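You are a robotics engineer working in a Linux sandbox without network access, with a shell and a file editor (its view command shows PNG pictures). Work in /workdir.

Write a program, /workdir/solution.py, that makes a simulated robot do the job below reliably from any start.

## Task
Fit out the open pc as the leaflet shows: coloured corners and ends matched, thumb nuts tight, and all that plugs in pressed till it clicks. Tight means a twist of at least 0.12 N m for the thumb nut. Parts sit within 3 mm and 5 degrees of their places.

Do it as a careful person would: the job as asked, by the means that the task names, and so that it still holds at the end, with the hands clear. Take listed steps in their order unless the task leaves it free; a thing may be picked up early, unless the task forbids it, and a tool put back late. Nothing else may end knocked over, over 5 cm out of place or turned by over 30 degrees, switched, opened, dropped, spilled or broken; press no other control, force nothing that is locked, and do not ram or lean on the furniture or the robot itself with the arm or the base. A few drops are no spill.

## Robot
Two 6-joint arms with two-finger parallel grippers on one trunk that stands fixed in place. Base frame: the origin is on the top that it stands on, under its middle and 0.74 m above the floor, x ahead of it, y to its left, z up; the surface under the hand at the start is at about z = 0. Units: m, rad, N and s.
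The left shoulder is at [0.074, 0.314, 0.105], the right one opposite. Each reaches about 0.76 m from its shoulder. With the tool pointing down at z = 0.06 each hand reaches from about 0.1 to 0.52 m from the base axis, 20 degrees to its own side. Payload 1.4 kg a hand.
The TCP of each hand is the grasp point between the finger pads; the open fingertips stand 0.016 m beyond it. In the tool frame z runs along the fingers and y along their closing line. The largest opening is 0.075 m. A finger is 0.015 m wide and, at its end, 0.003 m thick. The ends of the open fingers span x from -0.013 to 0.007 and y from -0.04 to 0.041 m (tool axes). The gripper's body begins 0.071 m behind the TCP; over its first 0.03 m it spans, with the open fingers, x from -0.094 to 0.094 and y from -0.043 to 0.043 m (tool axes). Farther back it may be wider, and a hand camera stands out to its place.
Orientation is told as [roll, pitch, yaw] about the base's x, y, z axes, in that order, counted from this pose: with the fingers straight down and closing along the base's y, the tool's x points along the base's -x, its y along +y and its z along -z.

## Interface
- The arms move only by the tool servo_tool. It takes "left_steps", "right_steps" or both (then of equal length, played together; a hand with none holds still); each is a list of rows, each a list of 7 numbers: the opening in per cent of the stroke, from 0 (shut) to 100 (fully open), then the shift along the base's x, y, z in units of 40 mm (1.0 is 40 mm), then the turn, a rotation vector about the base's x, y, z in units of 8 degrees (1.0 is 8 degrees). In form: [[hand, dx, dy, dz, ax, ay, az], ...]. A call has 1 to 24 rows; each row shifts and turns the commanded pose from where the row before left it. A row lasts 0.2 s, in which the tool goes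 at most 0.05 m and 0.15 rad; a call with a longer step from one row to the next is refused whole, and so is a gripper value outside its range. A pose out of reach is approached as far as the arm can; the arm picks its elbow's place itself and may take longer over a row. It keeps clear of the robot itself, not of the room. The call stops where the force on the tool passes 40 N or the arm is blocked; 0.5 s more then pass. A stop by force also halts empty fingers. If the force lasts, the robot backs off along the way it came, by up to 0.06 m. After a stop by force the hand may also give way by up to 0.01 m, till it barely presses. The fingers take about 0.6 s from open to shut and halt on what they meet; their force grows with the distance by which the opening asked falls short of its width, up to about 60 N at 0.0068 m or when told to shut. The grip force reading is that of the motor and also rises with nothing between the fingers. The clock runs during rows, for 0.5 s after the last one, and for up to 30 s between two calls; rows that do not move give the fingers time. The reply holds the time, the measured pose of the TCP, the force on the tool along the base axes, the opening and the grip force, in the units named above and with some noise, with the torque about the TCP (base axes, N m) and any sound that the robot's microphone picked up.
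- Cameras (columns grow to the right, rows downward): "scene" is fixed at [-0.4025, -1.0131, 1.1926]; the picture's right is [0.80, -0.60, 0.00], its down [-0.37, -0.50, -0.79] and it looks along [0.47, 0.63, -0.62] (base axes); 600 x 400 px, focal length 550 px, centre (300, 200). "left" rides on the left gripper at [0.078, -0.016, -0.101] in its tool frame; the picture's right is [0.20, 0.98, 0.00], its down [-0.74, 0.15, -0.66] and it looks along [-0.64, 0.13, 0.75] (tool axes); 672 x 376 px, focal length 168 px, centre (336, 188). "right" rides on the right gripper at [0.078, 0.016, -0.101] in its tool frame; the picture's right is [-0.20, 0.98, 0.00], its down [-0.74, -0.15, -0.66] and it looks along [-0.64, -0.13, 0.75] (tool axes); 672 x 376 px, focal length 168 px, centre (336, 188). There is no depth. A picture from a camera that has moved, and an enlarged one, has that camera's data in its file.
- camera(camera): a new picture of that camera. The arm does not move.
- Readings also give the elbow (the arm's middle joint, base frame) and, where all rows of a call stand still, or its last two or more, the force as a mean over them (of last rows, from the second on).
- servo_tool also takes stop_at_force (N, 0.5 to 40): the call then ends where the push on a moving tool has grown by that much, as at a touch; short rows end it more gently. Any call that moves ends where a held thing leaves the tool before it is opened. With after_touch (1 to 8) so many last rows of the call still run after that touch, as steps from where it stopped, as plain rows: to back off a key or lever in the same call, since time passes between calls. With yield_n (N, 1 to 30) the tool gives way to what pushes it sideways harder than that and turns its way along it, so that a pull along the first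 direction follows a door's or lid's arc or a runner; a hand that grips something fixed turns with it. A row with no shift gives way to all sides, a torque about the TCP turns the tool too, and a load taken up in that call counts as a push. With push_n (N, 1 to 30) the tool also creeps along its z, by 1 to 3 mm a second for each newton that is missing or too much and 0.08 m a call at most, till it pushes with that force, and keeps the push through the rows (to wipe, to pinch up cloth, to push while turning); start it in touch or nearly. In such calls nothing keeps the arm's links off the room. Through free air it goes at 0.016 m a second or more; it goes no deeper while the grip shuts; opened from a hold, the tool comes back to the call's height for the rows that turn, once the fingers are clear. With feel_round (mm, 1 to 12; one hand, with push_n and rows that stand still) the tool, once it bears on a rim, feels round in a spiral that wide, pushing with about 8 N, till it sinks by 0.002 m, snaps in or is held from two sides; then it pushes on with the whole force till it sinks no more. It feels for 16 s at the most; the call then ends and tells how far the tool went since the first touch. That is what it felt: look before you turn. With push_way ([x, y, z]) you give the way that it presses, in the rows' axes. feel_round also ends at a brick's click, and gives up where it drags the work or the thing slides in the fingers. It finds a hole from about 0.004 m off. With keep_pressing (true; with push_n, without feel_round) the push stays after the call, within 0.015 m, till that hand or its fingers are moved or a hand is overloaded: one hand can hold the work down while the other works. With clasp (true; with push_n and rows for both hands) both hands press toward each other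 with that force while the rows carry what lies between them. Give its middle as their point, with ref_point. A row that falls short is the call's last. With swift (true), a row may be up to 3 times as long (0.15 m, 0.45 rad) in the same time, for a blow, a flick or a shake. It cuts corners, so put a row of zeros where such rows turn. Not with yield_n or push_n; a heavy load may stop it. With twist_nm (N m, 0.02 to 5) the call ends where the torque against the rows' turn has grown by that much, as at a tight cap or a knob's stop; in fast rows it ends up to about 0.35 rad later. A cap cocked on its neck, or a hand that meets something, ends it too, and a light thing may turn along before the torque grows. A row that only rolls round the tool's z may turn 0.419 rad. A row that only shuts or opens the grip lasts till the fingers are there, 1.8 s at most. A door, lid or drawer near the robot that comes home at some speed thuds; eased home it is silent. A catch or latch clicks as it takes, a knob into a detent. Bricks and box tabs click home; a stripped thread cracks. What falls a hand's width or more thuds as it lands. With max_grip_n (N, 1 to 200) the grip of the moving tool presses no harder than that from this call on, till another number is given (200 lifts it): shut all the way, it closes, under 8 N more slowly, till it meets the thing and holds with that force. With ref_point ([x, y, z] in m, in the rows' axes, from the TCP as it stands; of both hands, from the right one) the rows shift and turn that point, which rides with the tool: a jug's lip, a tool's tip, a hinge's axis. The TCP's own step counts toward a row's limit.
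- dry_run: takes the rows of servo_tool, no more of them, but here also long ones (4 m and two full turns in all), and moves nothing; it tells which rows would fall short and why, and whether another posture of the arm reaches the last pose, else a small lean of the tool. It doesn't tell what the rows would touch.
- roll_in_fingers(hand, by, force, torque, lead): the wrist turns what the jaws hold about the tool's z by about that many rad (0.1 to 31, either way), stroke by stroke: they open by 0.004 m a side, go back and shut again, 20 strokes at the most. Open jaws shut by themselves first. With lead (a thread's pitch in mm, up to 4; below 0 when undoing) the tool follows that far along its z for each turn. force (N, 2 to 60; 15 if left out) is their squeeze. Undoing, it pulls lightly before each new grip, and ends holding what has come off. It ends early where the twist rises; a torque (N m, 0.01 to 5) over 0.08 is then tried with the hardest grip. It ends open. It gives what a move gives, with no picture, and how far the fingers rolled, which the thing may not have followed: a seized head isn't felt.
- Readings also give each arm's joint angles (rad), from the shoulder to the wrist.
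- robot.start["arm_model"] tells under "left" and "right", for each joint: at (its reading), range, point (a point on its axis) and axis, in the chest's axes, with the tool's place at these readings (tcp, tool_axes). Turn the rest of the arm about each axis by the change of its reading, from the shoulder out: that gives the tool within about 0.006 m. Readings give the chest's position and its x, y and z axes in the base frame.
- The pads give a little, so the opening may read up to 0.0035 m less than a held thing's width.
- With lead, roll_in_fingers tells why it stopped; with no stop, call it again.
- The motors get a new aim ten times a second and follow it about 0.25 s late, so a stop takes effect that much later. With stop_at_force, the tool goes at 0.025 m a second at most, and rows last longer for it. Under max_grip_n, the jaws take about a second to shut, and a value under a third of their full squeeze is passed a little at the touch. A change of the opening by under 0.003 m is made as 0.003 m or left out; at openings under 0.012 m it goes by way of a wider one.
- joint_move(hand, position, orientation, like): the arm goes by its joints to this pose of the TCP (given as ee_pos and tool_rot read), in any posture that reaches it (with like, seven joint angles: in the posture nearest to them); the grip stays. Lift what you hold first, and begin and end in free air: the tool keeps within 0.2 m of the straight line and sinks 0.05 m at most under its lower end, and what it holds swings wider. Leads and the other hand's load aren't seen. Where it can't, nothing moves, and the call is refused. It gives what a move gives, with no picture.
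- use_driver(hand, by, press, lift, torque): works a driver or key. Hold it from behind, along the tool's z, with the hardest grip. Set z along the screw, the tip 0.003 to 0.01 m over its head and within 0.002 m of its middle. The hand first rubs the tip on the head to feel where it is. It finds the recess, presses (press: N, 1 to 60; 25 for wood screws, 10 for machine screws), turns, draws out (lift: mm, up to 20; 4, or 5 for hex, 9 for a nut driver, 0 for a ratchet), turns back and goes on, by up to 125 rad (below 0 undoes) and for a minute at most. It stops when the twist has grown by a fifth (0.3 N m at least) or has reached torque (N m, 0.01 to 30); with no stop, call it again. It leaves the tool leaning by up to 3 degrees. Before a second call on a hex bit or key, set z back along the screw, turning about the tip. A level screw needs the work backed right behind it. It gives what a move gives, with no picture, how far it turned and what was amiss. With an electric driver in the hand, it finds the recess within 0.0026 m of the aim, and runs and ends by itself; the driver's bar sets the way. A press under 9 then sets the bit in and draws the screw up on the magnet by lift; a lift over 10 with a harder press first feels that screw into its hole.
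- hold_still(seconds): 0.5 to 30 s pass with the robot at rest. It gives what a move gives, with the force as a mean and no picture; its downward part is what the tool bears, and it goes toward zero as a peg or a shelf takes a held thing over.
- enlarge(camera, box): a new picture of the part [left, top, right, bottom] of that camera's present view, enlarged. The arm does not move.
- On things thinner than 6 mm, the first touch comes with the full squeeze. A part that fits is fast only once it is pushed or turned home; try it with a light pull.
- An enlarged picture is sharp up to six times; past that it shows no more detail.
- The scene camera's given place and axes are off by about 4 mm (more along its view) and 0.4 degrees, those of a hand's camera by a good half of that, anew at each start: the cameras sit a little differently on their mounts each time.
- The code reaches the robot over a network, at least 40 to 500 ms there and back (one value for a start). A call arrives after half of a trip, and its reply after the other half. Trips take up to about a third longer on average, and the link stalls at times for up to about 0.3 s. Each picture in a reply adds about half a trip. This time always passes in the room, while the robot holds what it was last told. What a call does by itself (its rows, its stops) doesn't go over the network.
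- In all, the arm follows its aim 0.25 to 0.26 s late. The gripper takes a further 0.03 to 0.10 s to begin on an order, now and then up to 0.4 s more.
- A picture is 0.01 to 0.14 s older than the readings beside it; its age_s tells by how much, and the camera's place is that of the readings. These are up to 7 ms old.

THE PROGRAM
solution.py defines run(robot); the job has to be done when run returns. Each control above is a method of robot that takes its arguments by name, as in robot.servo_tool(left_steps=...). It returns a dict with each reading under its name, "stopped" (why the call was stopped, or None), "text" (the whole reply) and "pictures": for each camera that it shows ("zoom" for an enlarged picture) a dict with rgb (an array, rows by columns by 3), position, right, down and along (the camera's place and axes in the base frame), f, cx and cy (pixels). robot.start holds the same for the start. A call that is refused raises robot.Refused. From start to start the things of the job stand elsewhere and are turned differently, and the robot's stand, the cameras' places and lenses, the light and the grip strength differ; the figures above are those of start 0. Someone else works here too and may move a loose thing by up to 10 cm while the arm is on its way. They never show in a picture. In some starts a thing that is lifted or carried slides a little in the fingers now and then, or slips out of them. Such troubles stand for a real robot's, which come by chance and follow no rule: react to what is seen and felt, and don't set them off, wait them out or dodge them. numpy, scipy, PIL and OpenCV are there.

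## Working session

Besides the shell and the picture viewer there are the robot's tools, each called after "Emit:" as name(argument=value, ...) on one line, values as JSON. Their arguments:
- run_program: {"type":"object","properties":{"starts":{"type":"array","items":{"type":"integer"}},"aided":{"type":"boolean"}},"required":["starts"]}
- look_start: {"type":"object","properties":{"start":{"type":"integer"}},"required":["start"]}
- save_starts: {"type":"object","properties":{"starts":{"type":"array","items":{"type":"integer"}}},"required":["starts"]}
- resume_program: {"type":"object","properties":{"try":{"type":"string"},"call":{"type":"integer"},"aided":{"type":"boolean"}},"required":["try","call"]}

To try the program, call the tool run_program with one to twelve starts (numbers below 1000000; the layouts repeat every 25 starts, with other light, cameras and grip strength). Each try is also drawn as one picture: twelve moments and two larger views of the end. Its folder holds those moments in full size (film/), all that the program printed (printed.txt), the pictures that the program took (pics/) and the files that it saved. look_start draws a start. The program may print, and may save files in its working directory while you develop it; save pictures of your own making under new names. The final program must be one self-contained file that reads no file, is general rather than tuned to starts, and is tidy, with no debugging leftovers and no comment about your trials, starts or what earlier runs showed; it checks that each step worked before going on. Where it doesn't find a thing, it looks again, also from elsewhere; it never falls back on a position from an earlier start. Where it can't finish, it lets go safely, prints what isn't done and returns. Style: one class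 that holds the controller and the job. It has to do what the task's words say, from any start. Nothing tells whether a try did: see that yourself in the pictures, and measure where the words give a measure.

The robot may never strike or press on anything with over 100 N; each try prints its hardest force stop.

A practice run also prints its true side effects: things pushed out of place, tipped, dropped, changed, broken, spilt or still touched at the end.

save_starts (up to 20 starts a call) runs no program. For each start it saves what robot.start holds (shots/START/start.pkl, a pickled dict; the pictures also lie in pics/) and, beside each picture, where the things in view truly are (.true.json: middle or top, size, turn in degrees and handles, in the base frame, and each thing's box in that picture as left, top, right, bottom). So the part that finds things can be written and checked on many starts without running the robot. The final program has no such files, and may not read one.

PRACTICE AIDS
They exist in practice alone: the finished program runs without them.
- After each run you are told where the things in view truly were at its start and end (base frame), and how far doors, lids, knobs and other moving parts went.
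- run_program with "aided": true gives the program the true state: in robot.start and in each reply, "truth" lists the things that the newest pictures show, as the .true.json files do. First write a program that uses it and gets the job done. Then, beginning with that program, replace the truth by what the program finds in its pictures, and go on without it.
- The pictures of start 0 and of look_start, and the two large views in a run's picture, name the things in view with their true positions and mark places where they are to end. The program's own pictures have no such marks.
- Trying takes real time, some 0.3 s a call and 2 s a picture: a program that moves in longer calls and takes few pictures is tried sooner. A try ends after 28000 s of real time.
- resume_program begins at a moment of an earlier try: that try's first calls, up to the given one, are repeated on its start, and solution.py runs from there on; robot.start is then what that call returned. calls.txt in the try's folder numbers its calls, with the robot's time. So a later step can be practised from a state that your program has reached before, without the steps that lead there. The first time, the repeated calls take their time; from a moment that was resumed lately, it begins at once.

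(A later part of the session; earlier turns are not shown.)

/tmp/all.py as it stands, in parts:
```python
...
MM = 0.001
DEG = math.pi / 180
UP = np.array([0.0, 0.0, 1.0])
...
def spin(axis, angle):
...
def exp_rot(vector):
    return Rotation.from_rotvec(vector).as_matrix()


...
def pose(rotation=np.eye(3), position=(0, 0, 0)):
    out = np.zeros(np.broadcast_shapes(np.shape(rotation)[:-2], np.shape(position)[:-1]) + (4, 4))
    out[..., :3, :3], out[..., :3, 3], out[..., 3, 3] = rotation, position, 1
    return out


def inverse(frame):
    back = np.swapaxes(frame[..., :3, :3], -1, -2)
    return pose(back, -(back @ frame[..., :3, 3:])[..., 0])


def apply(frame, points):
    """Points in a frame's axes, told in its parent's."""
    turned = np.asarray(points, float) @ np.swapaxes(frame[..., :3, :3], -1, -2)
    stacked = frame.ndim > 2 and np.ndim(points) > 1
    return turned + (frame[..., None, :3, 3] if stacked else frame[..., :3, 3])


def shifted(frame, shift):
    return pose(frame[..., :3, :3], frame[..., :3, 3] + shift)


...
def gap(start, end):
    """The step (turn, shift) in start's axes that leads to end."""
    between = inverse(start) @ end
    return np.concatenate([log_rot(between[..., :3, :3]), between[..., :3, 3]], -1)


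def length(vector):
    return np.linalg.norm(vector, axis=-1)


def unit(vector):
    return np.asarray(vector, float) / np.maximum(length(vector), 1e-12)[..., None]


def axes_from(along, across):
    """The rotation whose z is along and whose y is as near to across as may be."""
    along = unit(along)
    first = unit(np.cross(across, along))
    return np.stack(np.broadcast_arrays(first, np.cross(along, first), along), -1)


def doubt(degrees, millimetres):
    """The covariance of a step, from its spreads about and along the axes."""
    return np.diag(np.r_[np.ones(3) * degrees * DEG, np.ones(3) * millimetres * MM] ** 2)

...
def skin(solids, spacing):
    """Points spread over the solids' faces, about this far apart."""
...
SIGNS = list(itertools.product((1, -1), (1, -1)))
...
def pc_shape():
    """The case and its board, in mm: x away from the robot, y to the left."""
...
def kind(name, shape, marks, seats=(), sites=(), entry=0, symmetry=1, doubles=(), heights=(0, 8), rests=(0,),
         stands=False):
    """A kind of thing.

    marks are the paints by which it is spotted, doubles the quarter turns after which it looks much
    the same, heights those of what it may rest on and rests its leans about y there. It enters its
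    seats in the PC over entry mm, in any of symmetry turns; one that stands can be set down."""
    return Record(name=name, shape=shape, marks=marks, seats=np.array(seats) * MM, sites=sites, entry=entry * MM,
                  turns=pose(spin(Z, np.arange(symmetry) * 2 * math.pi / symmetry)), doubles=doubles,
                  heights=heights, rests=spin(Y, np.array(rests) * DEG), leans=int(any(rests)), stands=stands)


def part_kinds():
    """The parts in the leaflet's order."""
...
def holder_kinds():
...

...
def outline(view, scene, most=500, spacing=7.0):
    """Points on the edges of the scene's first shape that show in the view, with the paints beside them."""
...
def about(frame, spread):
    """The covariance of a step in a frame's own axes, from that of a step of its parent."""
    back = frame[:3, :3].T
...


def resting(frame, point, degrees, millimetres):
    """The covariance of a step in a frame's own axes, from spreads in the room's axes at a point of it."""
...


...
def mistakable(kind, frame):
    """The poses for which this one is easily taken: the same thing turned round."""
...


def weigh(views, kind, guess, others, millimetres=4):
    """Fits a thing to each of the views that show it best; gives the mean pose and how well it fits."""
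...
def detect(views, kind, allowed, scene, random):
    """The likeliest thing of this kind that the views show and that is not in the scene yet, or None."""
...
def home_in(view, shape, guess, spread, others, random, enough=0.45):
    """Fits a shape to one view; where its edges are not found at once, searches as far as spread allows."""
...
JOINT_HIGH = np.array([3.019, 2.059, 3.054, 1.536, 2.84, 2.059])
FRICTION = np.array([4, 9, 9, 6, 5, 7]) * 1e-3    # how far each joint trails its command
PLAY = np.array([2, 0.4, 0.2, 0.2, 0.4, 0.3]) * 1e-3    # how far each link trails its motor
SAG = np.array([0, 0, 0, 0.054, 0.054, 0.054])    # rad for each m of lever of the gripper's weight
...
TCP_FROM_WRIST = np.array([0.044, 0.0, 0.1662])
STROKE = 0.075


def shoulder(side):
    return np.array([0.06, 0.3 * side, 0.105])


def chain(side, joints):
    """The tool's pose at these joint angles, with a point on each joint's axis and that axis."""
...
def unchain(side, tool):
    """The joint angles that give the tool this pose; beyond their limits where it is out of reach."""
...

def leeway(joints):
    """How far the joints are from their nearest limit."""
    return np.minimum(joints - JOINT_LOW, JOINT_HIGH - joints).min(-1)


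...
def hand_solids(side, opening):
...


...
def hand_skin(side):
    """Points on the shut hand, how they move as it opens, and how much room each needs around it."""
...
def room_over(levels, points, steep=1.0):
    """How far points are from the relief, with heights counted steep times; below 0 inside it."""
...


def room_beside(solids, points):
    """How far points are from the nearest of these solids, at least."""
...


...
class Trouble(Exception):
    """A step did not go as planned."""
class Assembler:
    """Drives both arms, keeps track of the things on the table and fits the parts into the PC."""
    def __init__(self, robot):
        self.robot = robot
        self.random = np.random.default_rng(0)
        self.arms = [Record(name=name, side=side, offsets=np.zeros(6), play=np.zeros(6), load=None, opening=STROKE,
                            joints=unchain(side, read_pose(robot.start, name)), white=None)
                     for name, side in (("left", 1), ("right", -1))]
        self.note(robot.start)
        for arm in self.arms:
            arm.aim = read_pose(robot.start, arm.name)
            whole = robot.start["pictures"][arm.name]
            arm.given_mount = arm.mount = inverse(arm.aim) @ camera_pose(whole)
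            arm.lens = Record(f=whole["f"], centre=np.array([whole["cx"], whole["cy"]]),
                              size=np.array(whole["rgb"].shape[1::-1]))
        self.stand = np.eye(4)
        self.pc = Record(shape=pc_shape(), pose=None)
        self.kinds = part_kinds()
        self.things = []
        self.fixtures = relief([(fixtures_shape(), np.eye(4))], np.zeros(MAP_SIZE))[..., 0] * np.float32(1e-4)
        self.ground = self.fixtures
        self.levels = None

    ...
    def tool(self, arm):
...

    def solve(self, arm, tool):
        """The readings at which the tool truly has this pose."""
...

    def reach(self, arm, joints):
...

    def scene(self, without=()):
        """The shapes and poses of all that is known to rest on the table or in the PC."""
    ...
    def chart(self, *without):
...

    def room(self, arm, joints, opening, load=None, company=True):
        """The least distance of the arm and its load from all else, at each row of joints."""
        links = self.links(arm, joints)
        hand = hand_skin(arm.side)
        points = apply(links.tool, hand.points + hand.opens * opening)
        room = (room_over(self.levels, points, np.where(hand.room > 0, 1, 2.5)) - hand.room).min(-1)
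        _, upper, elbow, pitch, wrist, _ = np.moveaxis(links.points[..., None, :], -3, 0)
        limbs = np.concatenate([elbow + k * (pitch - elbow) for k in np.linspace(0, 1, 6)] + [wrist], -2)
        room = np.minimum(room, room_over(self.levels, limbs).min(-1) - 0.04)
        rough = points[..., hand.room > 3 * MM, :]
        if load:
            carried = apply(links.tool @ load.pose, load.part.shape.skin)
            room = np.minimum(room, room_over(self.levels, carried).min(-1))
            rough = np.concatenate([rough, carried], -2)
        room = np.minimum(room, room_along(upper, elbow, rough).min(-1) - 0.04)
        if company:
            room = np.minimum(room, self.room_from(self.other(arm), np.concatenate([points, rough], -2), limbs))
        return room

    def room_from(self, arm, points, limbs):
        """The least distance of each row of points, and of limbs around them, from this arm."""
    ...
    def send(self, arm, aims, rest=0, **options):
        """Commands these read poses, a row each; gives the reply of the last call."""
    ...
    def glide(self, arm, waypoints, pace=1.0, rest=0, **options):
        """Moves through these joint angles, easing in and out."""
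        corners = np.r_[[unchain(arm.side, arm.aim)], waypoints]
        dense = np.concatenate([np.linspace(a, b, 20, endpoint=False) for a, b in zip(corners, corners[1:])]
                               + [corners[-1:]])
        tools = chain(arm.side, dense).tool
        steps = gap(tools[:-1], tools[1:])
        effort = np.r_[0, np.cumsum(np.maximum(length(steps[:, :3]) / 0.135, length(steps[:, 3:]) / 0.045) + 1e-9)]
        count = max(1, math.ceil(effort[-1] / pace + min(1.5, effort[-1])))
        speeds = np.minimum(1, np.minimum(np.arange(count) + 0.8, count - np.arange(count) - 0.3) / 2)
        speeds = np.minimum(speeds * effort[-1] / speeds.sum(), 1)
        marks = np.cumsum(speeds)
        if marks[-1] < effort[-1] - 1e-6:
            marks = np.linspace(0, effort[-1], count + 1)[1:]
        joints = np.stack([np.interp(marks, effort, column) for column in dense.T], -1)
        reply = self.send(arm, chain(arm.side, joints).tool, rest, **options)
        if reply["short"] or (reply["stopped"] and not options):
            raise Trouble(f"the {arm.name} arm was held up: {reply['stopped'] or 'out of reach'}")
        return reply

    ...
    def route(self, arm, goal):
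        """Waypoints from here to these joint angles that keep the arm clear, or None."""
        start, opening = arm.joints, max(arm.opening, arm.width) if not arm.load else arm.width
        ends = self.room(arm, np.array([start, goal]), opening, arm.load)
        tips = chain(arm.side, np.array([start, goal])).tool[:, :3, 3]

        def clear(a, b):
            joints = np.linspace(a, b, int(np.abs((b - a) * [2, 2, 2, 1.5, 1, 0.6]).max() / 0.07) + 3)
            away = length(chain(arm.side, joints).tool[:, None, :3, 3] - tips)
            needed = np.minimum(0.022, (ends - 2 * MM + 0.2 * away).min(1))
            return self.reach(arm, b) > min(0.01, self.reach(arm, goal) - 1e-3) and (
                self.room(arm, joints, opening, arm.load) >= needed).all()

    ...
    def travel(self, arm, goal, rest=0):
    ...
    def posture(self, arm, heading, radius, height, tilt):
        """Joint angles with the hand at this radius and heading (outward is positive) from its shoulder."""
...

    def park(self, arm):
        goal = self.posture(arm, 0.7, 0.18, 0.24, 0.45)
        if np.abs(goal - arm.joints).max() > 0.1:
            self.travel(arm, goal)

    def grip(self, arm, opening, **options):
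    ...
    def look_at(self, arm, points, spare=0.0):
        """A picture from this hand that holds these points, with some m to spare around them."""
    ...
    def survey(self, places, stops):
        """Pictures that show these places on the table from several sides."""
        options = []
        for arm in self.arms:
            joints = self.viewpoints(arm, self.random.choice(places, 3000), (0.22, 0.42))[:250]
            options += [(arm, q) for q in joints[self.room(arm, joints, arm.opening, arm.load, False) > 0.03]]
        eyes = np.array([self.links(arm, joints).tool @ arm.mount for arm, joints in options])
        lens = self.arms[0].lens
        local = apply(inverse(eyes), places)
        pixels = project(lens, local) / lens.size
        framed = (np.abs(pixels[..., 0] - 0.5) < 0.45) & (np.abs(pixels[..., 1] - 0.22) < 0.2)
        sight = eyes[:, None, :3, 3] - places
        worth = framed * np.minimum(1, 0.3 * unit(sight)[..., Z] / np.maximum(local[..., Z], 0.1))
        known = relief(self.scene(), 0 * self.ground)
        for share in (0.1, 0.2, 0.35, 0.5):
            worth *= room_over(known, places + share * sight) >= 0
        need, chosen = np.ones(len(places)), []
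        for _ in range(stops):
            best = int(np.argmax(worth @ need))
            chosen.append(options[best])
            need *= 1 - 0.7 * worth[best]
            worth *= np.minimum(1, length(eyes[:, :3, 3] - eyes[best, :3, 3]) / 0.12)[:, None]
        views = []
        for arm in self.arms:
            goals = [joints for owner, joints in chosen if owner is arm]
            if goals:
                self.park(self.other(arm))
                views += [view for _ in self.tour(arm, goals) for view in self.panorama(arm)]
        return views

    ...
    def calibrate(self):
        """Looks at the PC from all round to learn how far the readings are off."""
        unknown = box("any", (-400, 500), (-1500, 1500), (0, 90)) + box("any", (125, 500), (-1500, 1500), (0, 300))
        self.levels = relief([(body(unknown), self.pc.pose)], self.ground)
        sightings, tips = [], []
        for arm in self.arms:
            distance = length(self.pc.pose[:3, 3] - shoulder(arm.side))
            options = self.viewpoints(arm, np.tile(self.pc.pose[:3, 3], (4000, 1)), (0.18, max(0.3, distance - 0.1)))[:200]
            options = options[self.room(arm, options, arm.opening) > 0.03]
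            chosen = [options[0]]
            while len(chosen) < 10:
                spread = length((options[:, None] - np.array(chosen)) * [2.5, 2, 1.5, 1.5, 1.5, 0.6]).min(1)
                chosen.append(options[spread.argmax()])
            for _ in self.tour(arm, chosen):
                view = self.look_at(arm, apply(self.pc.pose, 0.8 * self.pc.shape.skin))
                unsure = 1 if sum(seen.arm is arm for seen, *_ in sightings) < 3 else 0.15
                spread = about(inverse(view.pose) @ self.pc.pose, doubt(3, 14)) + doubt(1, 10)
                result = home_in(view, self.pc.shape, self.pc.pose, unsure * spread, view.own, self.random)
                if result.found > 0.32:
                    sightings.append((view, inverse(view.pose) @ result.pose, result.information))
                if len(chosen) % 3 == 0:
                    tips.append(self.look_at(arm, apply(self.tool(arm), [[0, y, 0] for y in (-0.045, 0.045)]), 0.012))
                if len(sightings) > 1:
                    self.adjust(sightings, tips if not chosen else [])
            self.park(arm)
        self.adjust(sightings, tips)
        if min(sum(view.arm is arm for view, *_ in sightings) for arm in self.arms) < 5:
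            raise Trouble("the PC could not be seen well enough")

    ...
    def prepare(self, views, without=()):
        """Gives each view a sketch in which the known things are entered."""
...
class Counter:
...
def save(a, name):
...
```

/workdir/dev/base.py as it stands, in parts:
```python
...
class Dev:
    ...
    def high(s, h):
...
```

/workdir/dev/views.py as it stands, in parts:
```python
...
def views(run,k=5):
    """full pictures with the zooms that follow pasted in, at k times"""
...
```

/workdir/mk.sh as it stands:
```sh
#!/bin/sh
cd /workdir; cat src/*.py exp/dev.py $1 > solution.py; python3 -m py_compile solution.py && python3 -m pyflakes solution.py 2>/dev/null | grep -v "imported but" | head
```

View /workdir/start0/pics/000_scene.png

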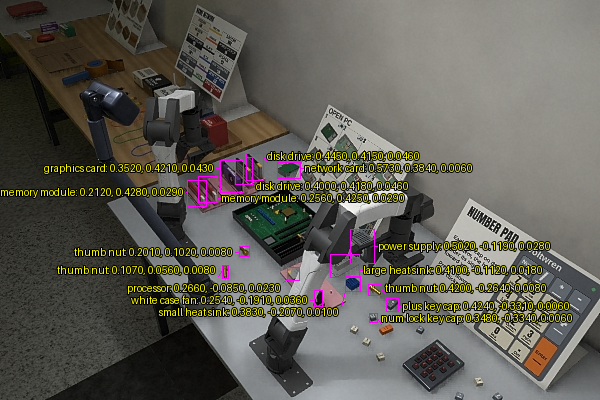

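```bash
cd /workdir; python3 - <<'E'
import re
p='src/e_arm.py'; s=open(p).read()
s=s.replace('''FRICTION = np.array([4, 9, 9, 6, 5, 7]) * 1e-3    # how far each joint trails its command
''','''STIFFNESS = np.array([80, 80, 80, 10, 10, 10])    # N m for each rad by which a joint trails its command
''')
s=s.replace('''STROKE = 0.075
''','''STROKE = 0.075
TIP = 0.016    # from the TCP to the fingertips
PAD = np.array([0.0, 0.0, 0.009])    # where the fingers bear on a part
SLACK = 0.005    # between each open finger and a part
''')
s=s.replace('''def leeway(joints):''','''def deflection(side, joints, force):
    """How far the command must lead the joints for the pads to exert this force."""
    links = chain(side, joints)
    return np.cross(links.axes, apply(links.tool, PAD) - links.points) @ force / STIFFNESS


def leeway(joints):''')
s+='''

def grips_of(shape, sites, turns):
    """The ways to hold a part: the tool's pose in the part's axes and the width between the fingers."""
    points = skin(shape.solids, 3 * MM)
    grips = []
    for place in sites:
        along = spin(place.axis, np.arange(0, 360, 15) * DEG)[..., (place.axis + 1) % 3]
        for across in np.outer([1, -1], np.eye(3)[place.axis]):
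            tools = pose(axes_from(along, across), place.point + along * (place.depth - TIP))
            room = room_beside(hand_solids(1, place.width + 2 * MM), apply(inverse(tools), points)).min(-1)
            grips += [(tool, place.width) for tool in tools[room > 0]]
    return as_grips([(turn @ tool, width) for turn in turns for tool, width in grips])


def as_grips(pairs):
    return np.array(pairs, [("pose", float, (4, 4)), ("width", float)]).view(np.recarray)


def hand_points(side, tools, openings):
    hand = hand_skin(side)
    return apply(tools, hand.points + hand.opens * np.asarray(openings)[..., None, None])


def room_between(side, held, grips):
    """The room between a hand that holds a part and the other hand in each of these grips."""
    room = np.full(len(grips), np.inf)
    for slack in (0, 2 * SLACK):
        for batch in np.array_split(np.nonzero(room > 0)[0], len(grips) // 50 + 1):
            points = hand_points(-side, inverse(held.pose) @ grips.pose[batch], grips.width[batch] + slack)
            apart = room_beside(hand_solids(side, round(held.width + slack, 3)), points) - hand_skin(-side).room
            room[batch] = np.minimum(room[batch], apart.min(-1))
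    return room
'''
open(p,'w').write(s)

p='src/c_models.py'; s=open(p).read()
s=s.replace('''    return Record(name=name, shape=shape, marks=marks, seats=np.array(seats) * MM, sites=sites, entry=entry * MM,
                  turns=pose(spin(Z, np.arange(symmetry) * 2 * math.pi / symmetry)), doubles=doubles,
                  heights=heights, rests=spin(Y, np.array(rests) * DEG), leans=int(any(rests)), stands=stands)''',
'''    turns = pose(spin(Z, np.arange(symmetry) * 2 * math.pi / symmetry))
    return Record(name=name, shape=shape, marks=marks, seats=np.array(seats) * MM, entry=entry * MM, turns=turns,
                  grips=grips_of(shape, sites, turns), doubles=doubles, heights=heights,
                  rests=spin(Y, np.array(rests) * DEG), leans=int(any(rests)), stands=stands)''')
open(p,'w').write(s)

p='src/g_robot.py'; s=open(p).read()
s=s.replace('''    def room(self, arm, joints, opening, load=None, company=True):
        """The least distance of the arm and its load from all else, at each row of joints."""
        links = self.links(arm, joints)
        hand = hand_skin(arm.side)
        points = apply(links.tool, hand.points + hand.opens * opening)
''','''    def room(self, arm, joints, opening, load=None, company=None):
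        """The least distance of the arm and its load from the things and from company, at each row of joints."""
        links = self.links(arm, joints)
        hand = hand_skin(arm.side)
        points = hand_points(arm.side, links.tool, opening)
''')
s=s.replace("self.room_from(self.other(arm), np","self.room_from(company, np")
s=s.replace("opening, arm.load)\n        tips","opening, arm.load, self.other(arm))\n        tips")
s=s.replace("self.room(arm, joints, opening, arm.load) >= needed","self.room(arm, joints, opening, arm.load, self.other(arm)) >= needed")
s=s.replace("play=np.zeros(6), load=None, opening=STROKE,\n                            joints=","play=np.zeros(6), trim=np.zeros(6), load=None,\n                            opening=STROKE, joints=")
s=s.replace('''    def park(self, arm):
        goal = self.posture(arm, 0.7, 0.18, 0.24, 0.45)
''','''    def parking(self, arm):
        return self.posture(arm, 0.7, 0.18, 0.24, 0.45)

    def park(self, arm):
        goal = self.parking(arm)
''')
open(p,'w').write(s)
p='src/h_calib.py'; s=open(p).read()
s=s.replace("arm.opening, arm.load, False)","arm.opening, arm.load)")
s=s.replace("self.room(arm, options, arm.opening) > 0.03","self.room(arm, options, arm.opening, None, self.other(arm)) > 0.03")
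open(p,'w').write(s)
E
cat > src/j_plan.py <<'E'

    # ------------------------------------------------------------ choosing grips

    def rate(self, arm, tools, widths, rise):
        """What it costs to have the open hand at each of these poses and to lift it from there."""
        joints = self.solve(arm, tools)
        ease = np.minimum(self.reach(arm, joints), self.reach(arm, self.solve(arm, shifted(tools, rise * UP))))
        chosen = np.nonzero((ease > 0.03) & (tools[:, Z, Z] < -0.5) & (np.abs(tools[:, Z, Y]) < 0.75))[0]
        other = self.other(arm)
        parked = Record(**{**vars(other), "joints": self.parking(other), "load": None})
        costs = np.full(len(tools), np.inf)
        for batch in np.array_split(chosen, len(chosen) // 100 + 1) if len(chosen) else []:
            room = self.room(arm, joints[batch], widths[batch] + 2 * SLACK, None, parked)
            costs[batch] = np.where(room > 0.5 * MM, 4 * MM / (np.abs(room) + MM) + 0.04 / ease[batch], np.inf)
        return costs

    def rate_picks(self, arm, kind, frames, grips):
        """What it costs to pick a part up or set it down, for each of its poses and each grip."""
        tools = frames[:, None] @ grips.pose
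        lever = length((apply(tools, PAD) - apply(frames, kind.shape.middle)[:, None])[..., :2])
        costs = self.rate(arm, tools.reshape(-1, 4, 4), np.tile(grips.width, len(frames)), HOVER)
        return costs.reshape(lever.shape) + (lever / 0.06) ** 2 + 2 * (1 + tools[..., Z, Z])

    def rate_seats(self, arm, kind, frames, grips):
        """What it costs to press a part home, for each of its poses there and each grip."""
        tools = frames[:, None] @ grips.pose
        lever = length(apply(grips.pose, PAD)[:, :2]) / (0.012 + 0.25 * kind.shape.high[:2].max())
        costs = self.rate(arm, tools.reshape(-1, 4, 4), np.tile(grips.width, len(frames)), kind.entry + 0.012)
        return costs.reshape(len(frames), -1) + lever ** 2 + 8 * (1 + tools[..., Z, Z])

    def seat_poses(self, kind, seat):
        return self.pc.pose @ pose(position=seat) @ kind.turns

    def plan(self, part, seat):
        """The cheapest way to bring a part to its seat: a record of its cost, the first hold and what follows."""
        kind, count = part.kind, len(part.kind.turns)
        self.chart(part)
        seats = self.seat_poses(kind, seat)
        ends = {arm.name: np.tile(self.rate_seats(arm, kind, seats, kind.grips[:len(kind.grips) // count]).min(0), count)
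                for arm in self.arms}
        holds = []
        for arm in self.arms:
            if arm.load:
                grips = as_grips([(inverse(arm.load.pose), arm.load.width)])
                holds = [Record(arm=arm, grip=grips[0], cost=0, end=self.rate_seats(arm, kind, seats, grips).min())]
                break
            costs = self.rate_picks(arm, kind, part.pose[None], kind.grips)[0]
            holds += [Record(arm=arm, grip=kind.grips[k], cost=costs[k], end=ends[arm.name][k]) for k in cheapest(costs)]
        plans = [Record(cost=hold.cost + hold.end, hold=hold, then=functools.partial(self.insert, hold.arm, seat))
                 for hold in holds]
        best = min(plans + [Record(cost=np.inf)], key=lambda plan: plan.cost)
        holds.sort(key=lambda hold: hold.cost)
        holds = [hold for arm in self.arms for hold in [h for h in holds if h.arm is arm][:12]]
        floor = min([hold.cost for hold in holds] + [np.inf]) + min(costs.min() for costs in ends.values())
        for extra, planner in ((3, self.plan_relay), (4, self.plan_handover), (8, self.plan_return)):
            if floor + extra < best.cost:
                for plan in planner(kind, holds, ends):
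                    plan.cost += extra
                    best = min(best, plan, key=lambda p: p.cost)
        trace('plan', kind.name, 'holds', [sum(h.arm is a for h in holds) for a in self.arms], 'ends', [round(e.min(), 1) for e in ends.values()], 'cost %.1f' % best.cost, *([best.hold.arm.name, best.then.func.__name__] if best.cost < 99 else []))  #dbg
        return best

    def free_spots(self, kind, count):
        """Poses in which a part can stand on the bare table, the handiest for both arms first."""
        places = np.array([(x, y, 0) for x in np.arange(0.1, 0.5, 0.015) for y in np.arange(-0.5, 0.5, 0.015)])
        radius = length(kind.shape.high[:2]) + 0.006
        disc = np.array([spin(Z, angle)[:, X] * r for angle in np.arange(0, 6.28, 0.3) for r in np.arange(0, radius, 0.006)])
        room = room_over(self.levels, places[:, None] + disc + 2 * MM * UP, 20).min(1)
        awkward = np.max([length(places - shoulder(side)) for side in (1, -1)], 0) - 4 * room
        spots = []
        for place in places[np.argsort(awkward)][room[np.argsort(awkward)] > 5 * MM]:
            if len(spots) < count and all(length(place - spot) > 0.04 for spot in spots):
                spots.append(place)
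        return pose(spin(Z, np.arange(12) * 30 * DEG), np.reshape(spots, (-1, 1, 3))).reshape(-1, 4, 4)

    def plan_relay(self, kind, holds, ends):
        """Plans in which the part is set down on the table and taken up anew."""
        spots = self.free_spots(kind, 6) if kind.stands else []
        if len(spots):
            onward = np.full(len(spots), np.inf)
            for arm in self.arms:
                chosen = cheapest(ends[arm.name][:len(kind.grips) // len(kind.turns)])[:8]
                if len(chosen):
                    costs = self.rate_picks(arm, kind, spots, kind.grips[chosen]) + ends[arm.name][chosen]
                    onward = np.minimum(onward, costs.min(1))
            for hold in holds:
                costs = self.rate_picks(hold.arm, kind, spots, as_grips([hold.grip]))[:, 0] + onward
                yield Record(cost=hold.cost + costs.min(), hold=hold,
                             then=functools.partial(self.set_down, hold.arm, spots[costs.argmin()]))

    def handovers(self, giver, held, grips, costs, tries=8):
        """The cheapest of these grips in which the other hand can take a part over, each with its meeting."""
        chosen = cheapest(costs)[:400]
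        room = room_between(giver.side, held, grips[chosen])
        costs = np.where(room > 2 * MM, costs[chosen] + 6 * MM / np.maximum(room, MM), np.inf)
        for k in cheapest(costs)[:tries]:
            joints = self.meeting(giver, held, grips[chosen[k]])
            if joints is not None:
                yield Record(cost=costs[k], grip=grips[chosen[k]], joints=joints)

    def plan_handover(self, kind, holds, ends):
        """Plans in which the other hand takes the part over and fits it."""
        for hold in holds:
            for way in itertools.islice(self.handovers(hold.arm, hold.grip, kind.grips, ends[self.other(hold.arm).name]), 1):
                yield Record(cost=hold.cost + way.cost, hold=hold,
                             then=functools.partial(self.hand_over, hold.arm, way.joints, way.grip))

    def plan_return(self, kind, holds, ends):
        """Plans in which the other hand holds the part while the first takes a new grip."""
        between = kind.grips[self.random.permutation(len(kind.grips))[:400]]
        lever = length(apply(between.pose, PAD) - kind.shape.middle) / 0.06
        for arm in self.arms:
            own, other = [hold for hold in holds if hold.arm is arm][:4], self.other(arm)
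            for last in cheapest(ends[arm.name][:len(kind.grips) // len(kind.turns)])[:4] if own else []:
                room = room_between(arm.side, kind.grips[last], between)
                costs = np.where(room > 3 * MM, ends[arm.name][last] + lever ** 2 + 6 * MM / np.maximum(room, MM), np.inf)
                for hold in own:
                    for way in self.handovers(arm, hold.grip, between, costs):
                        if self.meeting(other, way.grip, kind.grips[last]) is not None:
                            yield Record(cost=hold.cost + way.cost, hold=hold,
                                         then=functools.partial(self.hand_over, arm, way.joints, way.grip))
                            break

    def meeting(self, giver, held, grip):
        """The giver's joint angles at which the other hand can come to this grip, or None."""
        taker = self.other(giver)
        tools = meeting_poses(giver.side)
        theirs = tools @ inverse(held.pose) @ grip.pose
        joints = [self.solve(arm, np.stack([own, own @ BACK], 1)) for arm, own in ((giver, tools), (taker, theirs))]
        ease = np.minimum(self.reach(giver, joints[0]), self.reach(taker, joints[1])).min(1)
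        for k in np.argsort(0.6 * tools[:, Z, 3] - np.minimum(ease, 0.3))[:10]:
            if ease[k] > 0.08 and all(
                    self.room(arm, own[k], width).min() > 0.025 and self.room(arm, own[k], width, None, Record(
                        **{**vars(self.other(arm)), "joints": others[k, 0], "load": None, "width": across})).min() > 2 * MM
                    for arm, own, others, width, across in ((giver, *joints, held.width, grip.width),
                                                            (taker, *joints[::-1], grip.width, held.width))):
                return joints[0][k, 0]
        return None
E
cat > src/f_plan.py <<'E'

# ---------------------------------------------------------------- planning

HOVER = 0.04
BACK = pose(position=[0, 0, -HOVER])


def cheapest(costs):
    """The indices of the finite costs, the lowest first."""
    return np.argsort(costs)[:np.isfinite(costs).sum()]


@functools.lru_cache(2)
def meeting_poses(side):
    """Tool poses, spread at random, that an arm reaches with ease in the air between the two arms."""
    random = np.random.default_rng(1)
    tools = pose(Rotation.from_quat(random.normal(size=(40000, 4))).as_matrix(),
                 random.uniform([0.17, -0.12, 0.1], [0.42, 0.12, 0.32], (40000, 3)))
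    return tools[leeway(unchain(side, tools)) > 0.15][:4000]
E
cat > src/k_work.py <<'E'

    # ------------------------------------------------------------ moving finely

    def ease(self, arm, joints, rest=3, **options):
        """A short smooth move of the command to these joint angles."""
        start = unchain(arm.side, arm.aim)
        step = gap(arm.aim, chain(arm.side, joints).tool)
        count = 4 + int(max(length(step[:3]) / 0.06, length(step[3:]) / 0.02))
        shares = (1 - np.cos(np.arange(1, count + 1) * math.pi / count)) / 2
        reply = self.send(arm, chain(arm.side, start + shares[:, None] * (joints - start)).tool, rest, **options)
        if reply["short"] or (reply["stopped"] and not options):
            raise Trouble(f"the {arm.name} arm was held up: {reply['stopped'] or 'out of reach'}")
        return reply

    def step_to(self, arm, tool, way=None):
        """Moves toward this pose and learns by how much the joints trail; gives what is left to go.

        What is left along way, where a thing may be in the way, is not made up for."""
        self.ease(arm, self.solve(arm, tool) + arm.trim)
        here = self.tool(arm)
        left = tool[:3, 3] - here[:3, 3]
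        wanted = tool if way is None else shifted(tool, -way * max(left @ way - MM, 0))
        arm.trim = np.clip(arm.trim + 0.8 * (self.solve(arm, wanted) - arm.joints - arm.play), -0.12, 0.12)
        trace('   step z %.1f left' % (here[2, 3] / MM), left / MM, 'rot', gap(here, tool)[:3] / DEG, 'F', arm.force, level=2)  #dbg
        return Record(shift=left, turn=length(gap(here, tool)[:3]))

    def steer(self, arm, tool, within=MM):
        """Brings the tool to this pose in free air."""
        for _ in range(7):
            left = self.step_to(arm, tool)
            if length(left.shift) < within and left.turn < 12 * within:
                break

    def creep(self, arm, tool, stride):
        """Goes straight to this pose step by step; gives how far short of it something stopped the hand."""
        start = self.tool(arm)[:3, 3]
        way, distance = unit(tool[:3, 3] - start), length(tool[:3, 3] - start)
        left, stuck = distance, 0
        for _ in range(int(distance / stride) + 8):
            before = left
            self.step_to(arm, shifted(tool, -way * max(left - stride, 0)), way)
            left = (tool[:3, 3] - self.tool(arm)[:3, 3]) @ way
            stuck = stuck + 1 if before - left < 0.3 * min(stride, before) else 0
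            if left < 0.6 * MM or stuck == 3:
                break
        return left

    def withdraw(self, arm, shift):
        """Moves the hand straight by this shift, as far as the arm reaches."""
        joints = self.solve(arm, shifted(self.tool(arm), np.linspace(0, 1, 9)[1:, None] * shift))
        joints = joints[np.minimum.accumulate(self.reach(arm, joints + arm.trim)) > 0.005]
        if len(joints):
            self.glide(arm, joints + arm.trim, pace=0.3)

    def go_near(self, arm, tool):
        """Brings the tool to this pose by a clear way and lets it settle there."""
        joints = self.solve(arm, tool)
        if np.abs(joints - arm.joints).max() > 0.12:
            self.travel(arm, joints)
            arm.trim = np.zeros(6)
        self.steer(arm, tool, 3 * MM)

    # ------------------------------------------------------------ looking closely

    def look_over(self, arm, shape, frame, spare):
        view = self.look_at(arm, apply(frame, shape.bulk[0].points), spare)
        self.views.append(view)  #dbg
        return view

    def inspect(self, arm, part):
        """Tells from close by where a resting part is; gives how far that is from where it was thought to be."""
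        kind, before = part.kind, part.pose
        view, = self.prepare([self.look_over(arm, part.shape, part.pose, 0.02)], [part])
        others = self.scene([part])
        merit = lambda seen: seen.found * math.sqrt(max(seen.look, 0))
        best = max((weigh([view], kind, bedded(kind, frame), others) for frame in [before] + mistakable(kind, before)),
                   key=merit)
        if merit(best) < 0.3:
            near = lambda points: length(points - apply(before, part.shape.middle)) < 0.04
            best = max(best, detect([view], kind, near, others, self.random) or best, key=merit)
        trace('inspect', kind.name, 'found %.2f look %.2f' % (best.found, best.look), gap(before, best.pose) * np.repeat([1 / DEG, 1 / MM], 3), 'at', best.pose[:3, 3] / MM)  #dbg
        shot(view, [(part.shape, best.pose)], 'inspect')  #dbg
        if merit(best) < 0.12:
            part.pose = None
            raise Trouble(f"the {kind.name} is not where it was")
        part.pose = aligned(kind, best.pose, before)
        return length(apply(part.pose, part.shape.skin) - apply(before, part.shape.skin)).max()

    def check_load(self, arm):
        """Tells how the part sits in the fingers."""
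        load = arm.load
        if arm.width < load.width - 4.5 * MM:
            arm.load = load.part.pose = None
            raise Trouble(f"the {load.part.kind.name} slipped out of the fingers")
        shape = load.part.shape
        view = self.look_over(arm, shape, self.tool(arm) @ load.pose, 0.01)
        spread = about(pose(position=-PAD) @ load.pose, doubt([1, 4, 1], [2.5, 0.5, 2.5]))
        seen = home_in(view, shape, view.tool @ load.pose, spread, view.own, self.random, 0.35)
        trace('load', load.part.kind.name, 'found %.2f width %.1f' % (seen.found, arm.width / MM), gap(pose(position=PAD), inverse(view.tool) @ seen.pose @ inverse(load.pose) @ pose(position=PAD)) * np.repeat([1 / DEG, 1 / MM], 3))  #dbg
        shot(view, [(shape, seen.pose)], 'load')  #dbg
        if seen.found > 0.2:
            load.pose = aligned(load.part.kind, inverse(view.tool) @ seen.pose, load.pose)

    def sight_seat(self, arm, frame):
        """Where this pose in the PC lies as the hand's camera sees it from here."""
        view = self.look_at(arm, apply(frame, [[x, y, 0] for x, y in 0.06 * np.array(SIGNS)]))
        others = view.own + self.scene([self.pc]) + [(arm.load.part.shape, view.tool @ arm.load.pose)]
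        local = inverse(self.pc.pose) @ frame
        spread = resting(self.pc.pose, local[:3, 3], [0.4, 0.4, 0.8], [3, 3, 2])
        seen = home_in(view, self.pc.shape, self.pc.pose, spread, others, self.random, 0.3)
        trace('seat found %.2f' % seen.found, gap(frame, seen.pose @ local) * np.repeat([1 / DEG, 1 / MM], 3))  #dbg
        shot(view, [(self.pc.shape, seen.pose)] + others, 'seat')  #dbg
        return seen.pose @ local

    # ------------------------------------------------------------ handling the parts

    def close_on(self, arm, part, grip):
        """Shuts the fingers and checks that the part is between them."""
        self.grip(arm, 0)
        self.grip(arm, 0)
        trace('closed width %.1f for %.1f' % (arm.width / MM, grip.width / MM))  #dbg
        if not -4.5 * MM < arm.width - grip.width < 2.5 * MM:
            self.grip(arm, grip.width + 2 * SLACK)
            raise Trouble(f"the fingers missed the {part.kind.name}")
        arm.load = Record(part=part, pose=inverse(grip.pose), width=grip.width)

    def release(self, arm):
        load, arm.load = arm.load, None
        load.part.pose = self.tool(arm) @ load.pose
        self.grip(arm, load.width + 2 * SLACK)

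    def take(self, arm, part, grip):
        """Picks a part up, unless a close look shows it to lie otherwise; tells whether it did."""
        self.chart()
        self.park(self.other(arm))
        self.grip(arm, grip.width + 2 * SLACK)
        across = (part.pose @ grip.pose)[:3, Y]
        way = unit(UP - across * across[Z])
        self.go_near(arm, shifted(part.pose @ grip.pose, HOVER * way))
        if self.inspect(arm, part) > 5 * MM:
            return False
        self.steer(arm, shifted(part.pose @ grip.pose, 0.75 * HOVER * way), 1.5 * MM)
        if self.creep(arm, part.pose @ grip.pose, 8 * MM) > 3 * MM:
            raise Trouble(f"the fingers met something over the {part.kind.name}")
        self.close_on(arm, part, grip)
        self.withdraw(arm, HOVER * UP)
        self.send(arm, np.zeros((0, 4, 4)), 2)
        self.check_load(arm)
        return True

    def set_down(self, arm, frame):
        """Stands the held part on the table."""
        self.go_near(arm, shifted(frame @ inverse(arm.load.pose), 0.5 * HOVER * UP))
        self.check_load(arm)
        self.creep(arm, shifted(frame @ inverse(arm.load.pose), -3 * MM * UP), 5 * MM)
        self.release(arm)
        self.withdraw(arm, HOVER * UP)

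    def hand_over(self, giver, joints, grip):
        """Passes the held part to the other hand."""
        taker, part = self.other(giver), giver.load.part
        self.chart()
        self.park(taker)
        self.grip(taker, grip.width + 2 * SLACK)
        self.go_near(giver, self.links(giver, joints).tool)
        self.check_load(giver)
        frame = self.tool(giver) @ giver.load.pose
        self.go_near(taker, frame @ grip.pose @ BACK)
        for back in (0.6, 0):
            view = self.look_over(taker, part.shape, frame, 0.02)
            seen = home_in(view, part.shape, frame, about(pose(position=-part.shape.middle), doubt(1, 3)), view.own, self.random, 0.3)
            trace('offer found %.2f' % seen.found, gap(frame, seen.pose) * np.repeat([1 / DEG, 1 / MM], 3))  #dbg
            shot(view, [(part.shape, seen.pose)] + view.own, 'offer')  #dbg
            frame = seen.pose if seen.found > 0.2 else frame
            if self.creep(taker, frame @ grip.pose @ pose(position=[0, 0, -back * HOVER]), 8 * MM) > 3 * MM:
                raise Trouble(f"the {taker.name} hand could not get at the {part.kind.name}")
        self.close_on(taker, part, grip)
        self.release(giver)
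        self.withdraw(giver, -HOVER * self.tool(giver)[:3, Z])
        self.park(giver)
        self.check_load(taker)

    def insert(self, arm, seat):
        """Brings the held part over its seat and presses it home."""
        part = arm.load.part
        kind = part.kind
        self.chart()
        self.park(self.other(arm))
        frames = self.seat_poses(kind, seat)
        frame = frames[self.rate_seats(arm, kind, frames, as_grips([(inverse(arm.load.pose), arm.load.width)])).argmin()]
        over = lambda height: shifted(seen, height * UP) @ inverse(arm.load.pose)
        seen = frame
        self.go_near(arm, over(kind.entry + 0.012))
        for height in (0.007, 0.003):
            self.check_load(arm)
            seen = self.sight_seat(arm, frame)
            self.steer(arm, over(kind.entry + height), 0.7 * MM)
        left = self.creep(arm, over(-2 * MM), 3 * MM) - 2 * MM
        trace('touch at %.1f' % (left / MM))  #dbg
        for force in range(5, 36, 5):
            joints = self.solve(arm, over(left))
            reply = self.ease(arm, joints + arm.trim + deflection(arm.side, joints, -force * UP), 2)
            off = gap(seen, self.tool(arm) @ arm.load.pose)
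            trace('press', force, off * np.repeat([1 / DEG, 1 / MM], 3), 'F', arm.force, heard(reply))  #dbg
            left = off[5] + 0.13 * MM * force
            if "click" in reply["text"]:
                break
        self.ease(arm, self.solve(arm, over(left)) + arm.trim)
        trace('eased', gap(seen, self.tool(arm) @ arm.load.pose) * np.repeat([1 / DEG, 1 / MM], 3))  #dbg
        self.release(arm)
        self.withdraw(arm, HOVER * UP)
        part.pose, part.seat = frame, seat
        self.send(arm, np.zeros((0, 4, 4)), 2)  #dbg
        shot(self.look_over(arm, part.shape, seen, 0.02), [(part.shape, seen)], 'done')  #dbg

    def install(self, kind, seat):
        """Fits a part of this kind into this seat."""
        for _ in range(8):
            held = [arm.load.part for arm in self.arms if arm.load]
            loose = held or [t for t in self.things if t.kind is kind and t.seat is None and t.pose is not None]
            part, plan = min(((part, self.plan(part, seat)) for part in loose), key=lambda pair: pair[1].cost)
            if plan.cost == np.inf:
                raise Trouble(f"no way was found to fit the {kind.name}")
            if held:
                plan.then()
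            else:
                self.take(plan.hold.arm, part, plan.hold.grip)
            if part.seat is not None:
                return
E
cat >> src/d_vision2.py <<'E'


def bedded(kind, frame):
    """The pose with its tilt and height put right, where they are near those at which such a thing rests."""
    ups = kind.rests[:, Z]
    up = ups[(ups @ frame[Z, :3]).argmax()]
    middle = apply(frame, kind.shape.middle)
    if not kind.leans:
        turn = exp_rot(np.cross(frame[:3, :3] @ up, UP)) @ frame[:3, :3]
        frame = pose(turn, middle - turn @ kind.shape.middle)
    rise = np.array(kind.heights) * MM - apply(frame, kind.shape.bulk[0].points)[:, Z].min()
    rise = rise[np.abs(rise).argmin()]
    return shifted(frame, rise * UP) if abs(rise) < 4 * MM else frame


def aligned(kind, frame, like):
    """Of the poses in which a thing looks the same, the one nearest to like."""
    same = frame @ (kind.turns if len(kind.turns) <= 4 else pose(spin(Z, np.arange(360) * DEG)))
    return same[np.einsum("nij,ij->n", same[:, :3, :3], like[:3, :3]).argmax()]
E
cat >> exp/dev.py <<'E'
LEVEL=1; SHOTS=[0]; CUR=[None]
def trace(*a,level=1):
    if level<=LEVEL: print('[%d]'%(CUR[0].robot.n if CUR[0] and hasattr(CUR[0].robot,'n') else 0),*a)
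def heard(r): return {k:v for k,v in r.items() if 'sound' in k or 'hear' in k} or ''
def shot(view,scene,name):
    im=(255*(view.rgb/255.)**0.7).astype(np.uint8)
    for p in outline(view,[(s,inverse(view.pose)@f) for s,f in scene],1500,4).pixels: im[int(p[1]),int(p[0])]=(255,0,255)
    n=CUR[0].robot.n
    im=np.ascontiguousarray(im[::-1,::-1,::-1]); cv2.putText(im,'%d %s'%(n,name),(4,16),0,0.6,(0,255,255),1); cv2.imwrite('v%04d_%s.jpg'%(n,name),im)
class Sink:
    def append(s,v): pass
def restore(robot, path):
    d,n=_pk.load(open(path,'rb')); a=Assembler.__new__(Assembler); a.__dict__=d; a.robot=Counter(robot,n); CUR[0]=a
    a.kinds=part_kinds(); new={k.name:k for k in a.kinds+holder_kinds()}; a.pc.shape=pc_shape()
    for t in a.things:
        if t.kind: t.kind=new[t.kind.name]; t.shape=t.kind.shape
    for arm in a.arms:
        if not hasattr(arm,'trim'): arm.trim=np.zeros(6)
    if not isinstance(getattr(a,'views',None),list): a.views=Sink()
    a.chart(); return a
E
cat > /tmp/c.py <<'E'
exec(open('/workdir/dev/all.py').read())
a=load('020_start%s/state_*_stock.pkl'%sys.argv[1])
print([len(k.grips) for k in a.kinds], len(hand_skin(1).points), len(meeting_poses(1)), a.pc.pose[:2,3]*1e3)
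for k in a.kinds:
    for seat in k.seats:
        P=[t for t in a.things if t.kind is k and t.seat is None and t.pose is not None]
        if not P: continue
        t0=time.time(); p=a.plan(P[0],seat); print('    at',P[0].pose[:3,3]*1e3,'%.1fs'%(time.time()-t0))
        P[0].seat=seat; P[0].pose=a.seat_poses(k,seat)[0]
E
python3 /tmp/c.py 11
```

```text
[192, 80, 1392, 192, 192, 384, 208, 144, 311, 272, 288] 798 4000 [367.9 375. ]
[118] plan processor holds [12, 12] ends [np.float64(0.8), np.float64(inf)] cost 1.3 left insert
    at [260.3 149.3  20.5] 0.1s
[118] plan large heat sink holds [12, 0] ends [np.float64(0.3), np.float64(inf)] cost 0.6 left insert
    at [400.6 148.9  -1.5] 0.0s
[118] plan thumb nut holds [6, 0] ends [np.float64(0.9), np.float64(inf)] cost 11.0 left hand_over
    at [167.7 137.1   4.3] 1.4s
[118] plan thumb nut holds [0, 0] ends [np.float64(0.6), np.float64(inf)] cost inf
    at [680.3 102.7   3.1] 0.0s
[118] plan thumb nut holds [12, 4] ends [np.float64(0.5), np.float64(inf)] cost 7.3 left insert
    at [ 72.1 175.8   4.3] 0.3s
[118] plan thumb nut holds [8, 0] ends [np.float64(0.5), np.float64(inf)] cost 11.3 left hand_over
    at [169.8 323.8   2.8] 1.4s
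[118] plan red cooler fan holds [8, 10] ends [np.float64(0.5), np.float64(inf)] cost 1.4 left insert
    at [392.7   9.6  -1.7] 0.0s
[118] plan small heat sink holds [2, 2] ends [np.float64(0.5), np.float64(inf)] cost 3.0 left insert
    at [501.5 -12.4  -0.9] 0.0s
[118] plan case fan holds [12, 12] ends [np.float64(0.5), np.float64(inf)] cost 0.7 left insert
    at [255.7  43.6   6.3] 0.0s
[118] plan memory module holds [12, 0] ends [np.float64(1.2), np.float64(inf)] cost 10.3 left hand_over
    at [235.2 623.8   8.9] 1.0s
[118] plan memory module holds [12, 0] ends [np.float64(0.6), np.float64(inf)] cost 9.9 left hand_over
    at [279.1 622.5  10.8] 1.1s
[118] plan network card holds [11, 0] ends [np.float64(0.3), np.float64(inf)] cost 9.8 left hand_over
    at [162.7 514.6  12.5] 0.6s
[118] plan graphics card holds [11, 0] ends [np.float64(0.4), np.float64(inf)] cost 9.9 left hand_over
    at [196.6 609.1  17.3] 1.2s
[118] plan disk drive holds [6, 0] ends [np.float64(0.3), np.float64(inf)] cost 9.7 left hand_over
    at [424.4 620.6   8.2] 1.1s
[118] plan disk drive holds [7, 0] ends [np.float64(0.5), np.float64(inf)] cost 10.2 left hand_over
    at [469.  620.6   9.4] 1.2s
[118] plan power supply holds [12, 4] ends [np.float64(0.6), np.float64(inf)] cost 1.9 left insert
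    at [520.1 112.   -4. ] 0.0s
```

```bash
cd /workdir; cat > exp/r1.py <<'E'

def run(robot):
    global LEVEL
    LEVEL=2
    a=restore(robot,'/workdir/runs/020_start11/state_118_stock.pkl')
    for k in a.kinds[:2]:
        a.install(k,k.seats[0]); save(a,'after')
E
./mk.sh exp/r1.py; tail -3 runs/020_start11/calls.txt
```

```text
116 167.2 s servo_tool
117 167.4 s enlarge
118 167.5 s enlarge
```

Emit:
resume_program(try="020_start11", call=118)

```text
start 11: the program crashed; ended at 250 s after 48 calls; force stops 0; side effects: none; picture: runs/021_start11/film.png
truly, at the start (base frame, m): processor middle [0.261, 0.146, 0.023], turned -90.0 degrees; large heat sink middle [0.401, 0.146, 0.018], turned -91.0 degrees; power supply middle [0.519, 0.106, 0.028], turned 111.0 degrees; thumb nut middle [0.055, 0.167, 0.008], turned 91.0 degrees; thumb nut middle [0.176, 0.298, 0.008], turned -180.0 degrees; thumb nut middle [0.661, 0.1, 0.008], turned -8.0 degrees; red cooler fan middle [0.393, 0.006, 0.008], turned -73.0 degrees; small heat sink middle [0.502, -0.016, 0.01], turned 179.0 degrees; memory module middle [0.236, 0.616, 0.029], turned -91.0 degrees; memory module middle [0.28, 0.616, 0.029], turned -91.0 degrees; graphics card middle [0.17, 0.617, 0.008], turned -112.0 degrees; network card middle [0.164, 0.48, 0.006], turned 7.0 degrees; disk drive middle [0.424, 0.615, 0.046], turned -91.0 degrees; disk drive middle [0.47, 0.614, 0.046], turned -91.0 degrees; number pad middle [0.366, -0.29, 0.008], turned -90.0 degrees; open pc middle [0.368, 0.37, 0.02], turned -90.0 degrees
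truly, at the end (base frame, m): processor middle [0.418, 0.415, 0.022], turned -91.0 degrees; large heat sink middle [0.401, 0.146, 0.018], turned -91.0 degrees; white case fan middle [0.257, 0.04, 0.036], turned -90.0 degrees; power supply middle [0.519, 0.106, 0.028], turned 111.0 degrees; thumb nut middle [0.055, 0.167, 0.008], turned 91.0 degrees; thumb nut middle [0.176, 0.298, 0.008], turned -180.0 degrees; thumb nut middle [0.661, 0.1, 0.008], turned -8.0 degrees; red cooler fan middle [0.393, 0.006, 0.008], turned -73.0 degrees; small heat sink middle [0.502, -0.016, 0.01], turned 179.0 degrees; memory module middle [0.236, 0.616, 0.029], turned -91.0 degrees; memory module middle [0.28, 0.616, 0.029], turned -91.0 degrees; graphics card middle [0.17, 0.617, 0.008], turned -112.0 degrees; network card middle [0.164, 0.48, 0.006], turned 7.0 degrees; disk drive middle [0.424, 0.615, 0.046], turned -91.0 degrees; disk drive middle [0.47, 0.614, 0.046], turned -91.0 degrees; open pc middle [0.368, 0.37, 0.02], turned -90.0 degrees
0.4] F [0.5 0.1 0.3]
[139]    step z 43.7 left [-0.5 -0.   0.4] rot [ 0.2 -0.2 -0.2] F [0.6 0.4 0.8]
[140] load processor found 0.41 width 36.1 [-0.2  2.9 -0.2 -0.6 -0.1 -0.3]
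[141] seat found 0.36 [-0.1 -0.2 -0.  -1.   0.4  0.3]
[142]    step z 35.8 left [-0.7 -0.   4.1] rot [-0.1 -0.2  0.2] F [2.5 0.3 0.1]
[143]    step z 36.3 left [-0.4 -0.   3.6] rot [-0.1 -0.1  0.2] F [ 0.9  0.8 -2.1]
[144]    step z 39.2 left [ 0.9 -0.2  0.7] rot [-0.2 -0.4  0.3] F [ 0.5  0.4 -0.7]
[145]    step z 42.0 left [ 1.1 -0.2 -2.1] rot [-0.1  0.1 -0.1] F [ 1.8  0.1 -1.5]
[146]    step z 42.0 left [ 0.7 -0.2 -2.1] rot [-0.1  0.2 -0.1] F [ 1.  -0.4  0.4]
[147]    step z 41.6 left [-0.3 -0.4 -1.7] rot [-0.   0.4  0. ] F [-1.4 -0.1  0.5]
[148]    step z 41.5 left [-0.3 -1.1 -1.6] rot [0.2 0.4 0. ] F [-0.1 -0.3  0.7]
[149]    step z 38.1 left [ 0.3 -0.   0.4] rot [ 0.  -0.1  0.2] F [-1.  -0.2  0.5]
[150]    step z 37.5 left [-0.3 -0.4 -2.4] rot [ 0.1 -0.   0.2] F [-0.3  0.4  1.5]
[151]    step z 35.9 left [-0.7 -0.2 -1.4] rot [0.  0.1 0.1] F [ 0.3 -0.1 -0.5]
[152]    step z 35.5 left [-0.7 -0.3 -2.5] rot [0.1 0.1 0.1] F [ 2.2 -0.1  2.8]
[153]    step z 35.5 left [-0.7 -0.3 -3. ] rot [0.1 0.4 0.1] F [2.6 0.7 4. ]
[154]    step z 35.5 left [-0.6 -0.3 -3. ] rot [0.1 0.3 0.1] F [-1.1  0.2  3.1]
[154] touch at 1.6
[155] press 5 [ 0.  -0.  -0.   0.5  0.4  1.2] F [ 0.  -0.3  6.2] 
[156] press 10 [0.2 0.1 0.1 0.3 0.9 0.5] F [ 1.7  0.7 10.9] 
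[157] press 15 [ 0.3  0.4 -0.   0.1  0.8 -0.9] F [ 0.3 -0.4 15.3] 
[158] press 20 [ 0.2  0.5 -0.1 -0.   0.8 -1.7] F [ 0.5 -0.1 22.1] 
[159] press 25 [ 0.3  0.5 -0.1 -0.1  0.9 -2.2] F [-1.3 -0.3 24.5] 
[160] press 30 [ 0.1  1.  -0.1 -2.1  0.2 -5.3] F [ 0.7  0.  28. ] 
[161] press 35 [ 0.1  1.1 -0.1 -3.1 -0.1 -8.4] F [-1.7 -1.2 33.2] 
[162] eased [ 0.4  0.  -0.1  0.4  1.  -0.2]
Traceback (most recent call last):
  File "solution.py", line 2049, in run
    a.install(k,k.seats[0]); save(a,'after')
                             ~~~~^^^^^^^^^^^
  File "solution.py", line 2012, in save
    _pk.dump((a.__dict__, r.n), open(f'state_{r.n}_{name}.pkl','wb')); a.robot=r; a.levels=lv
    ~~~~~~~~^^^^^^^^^^^^^^^^^^^^^^^^^^^^^^^^^^^^^^^^^^^^^^^^^^^^^^^^^
_pickle.PicklingError: Can't pickle <class '<run_path>.Sink'>: import of module '<run_path>' failed
```

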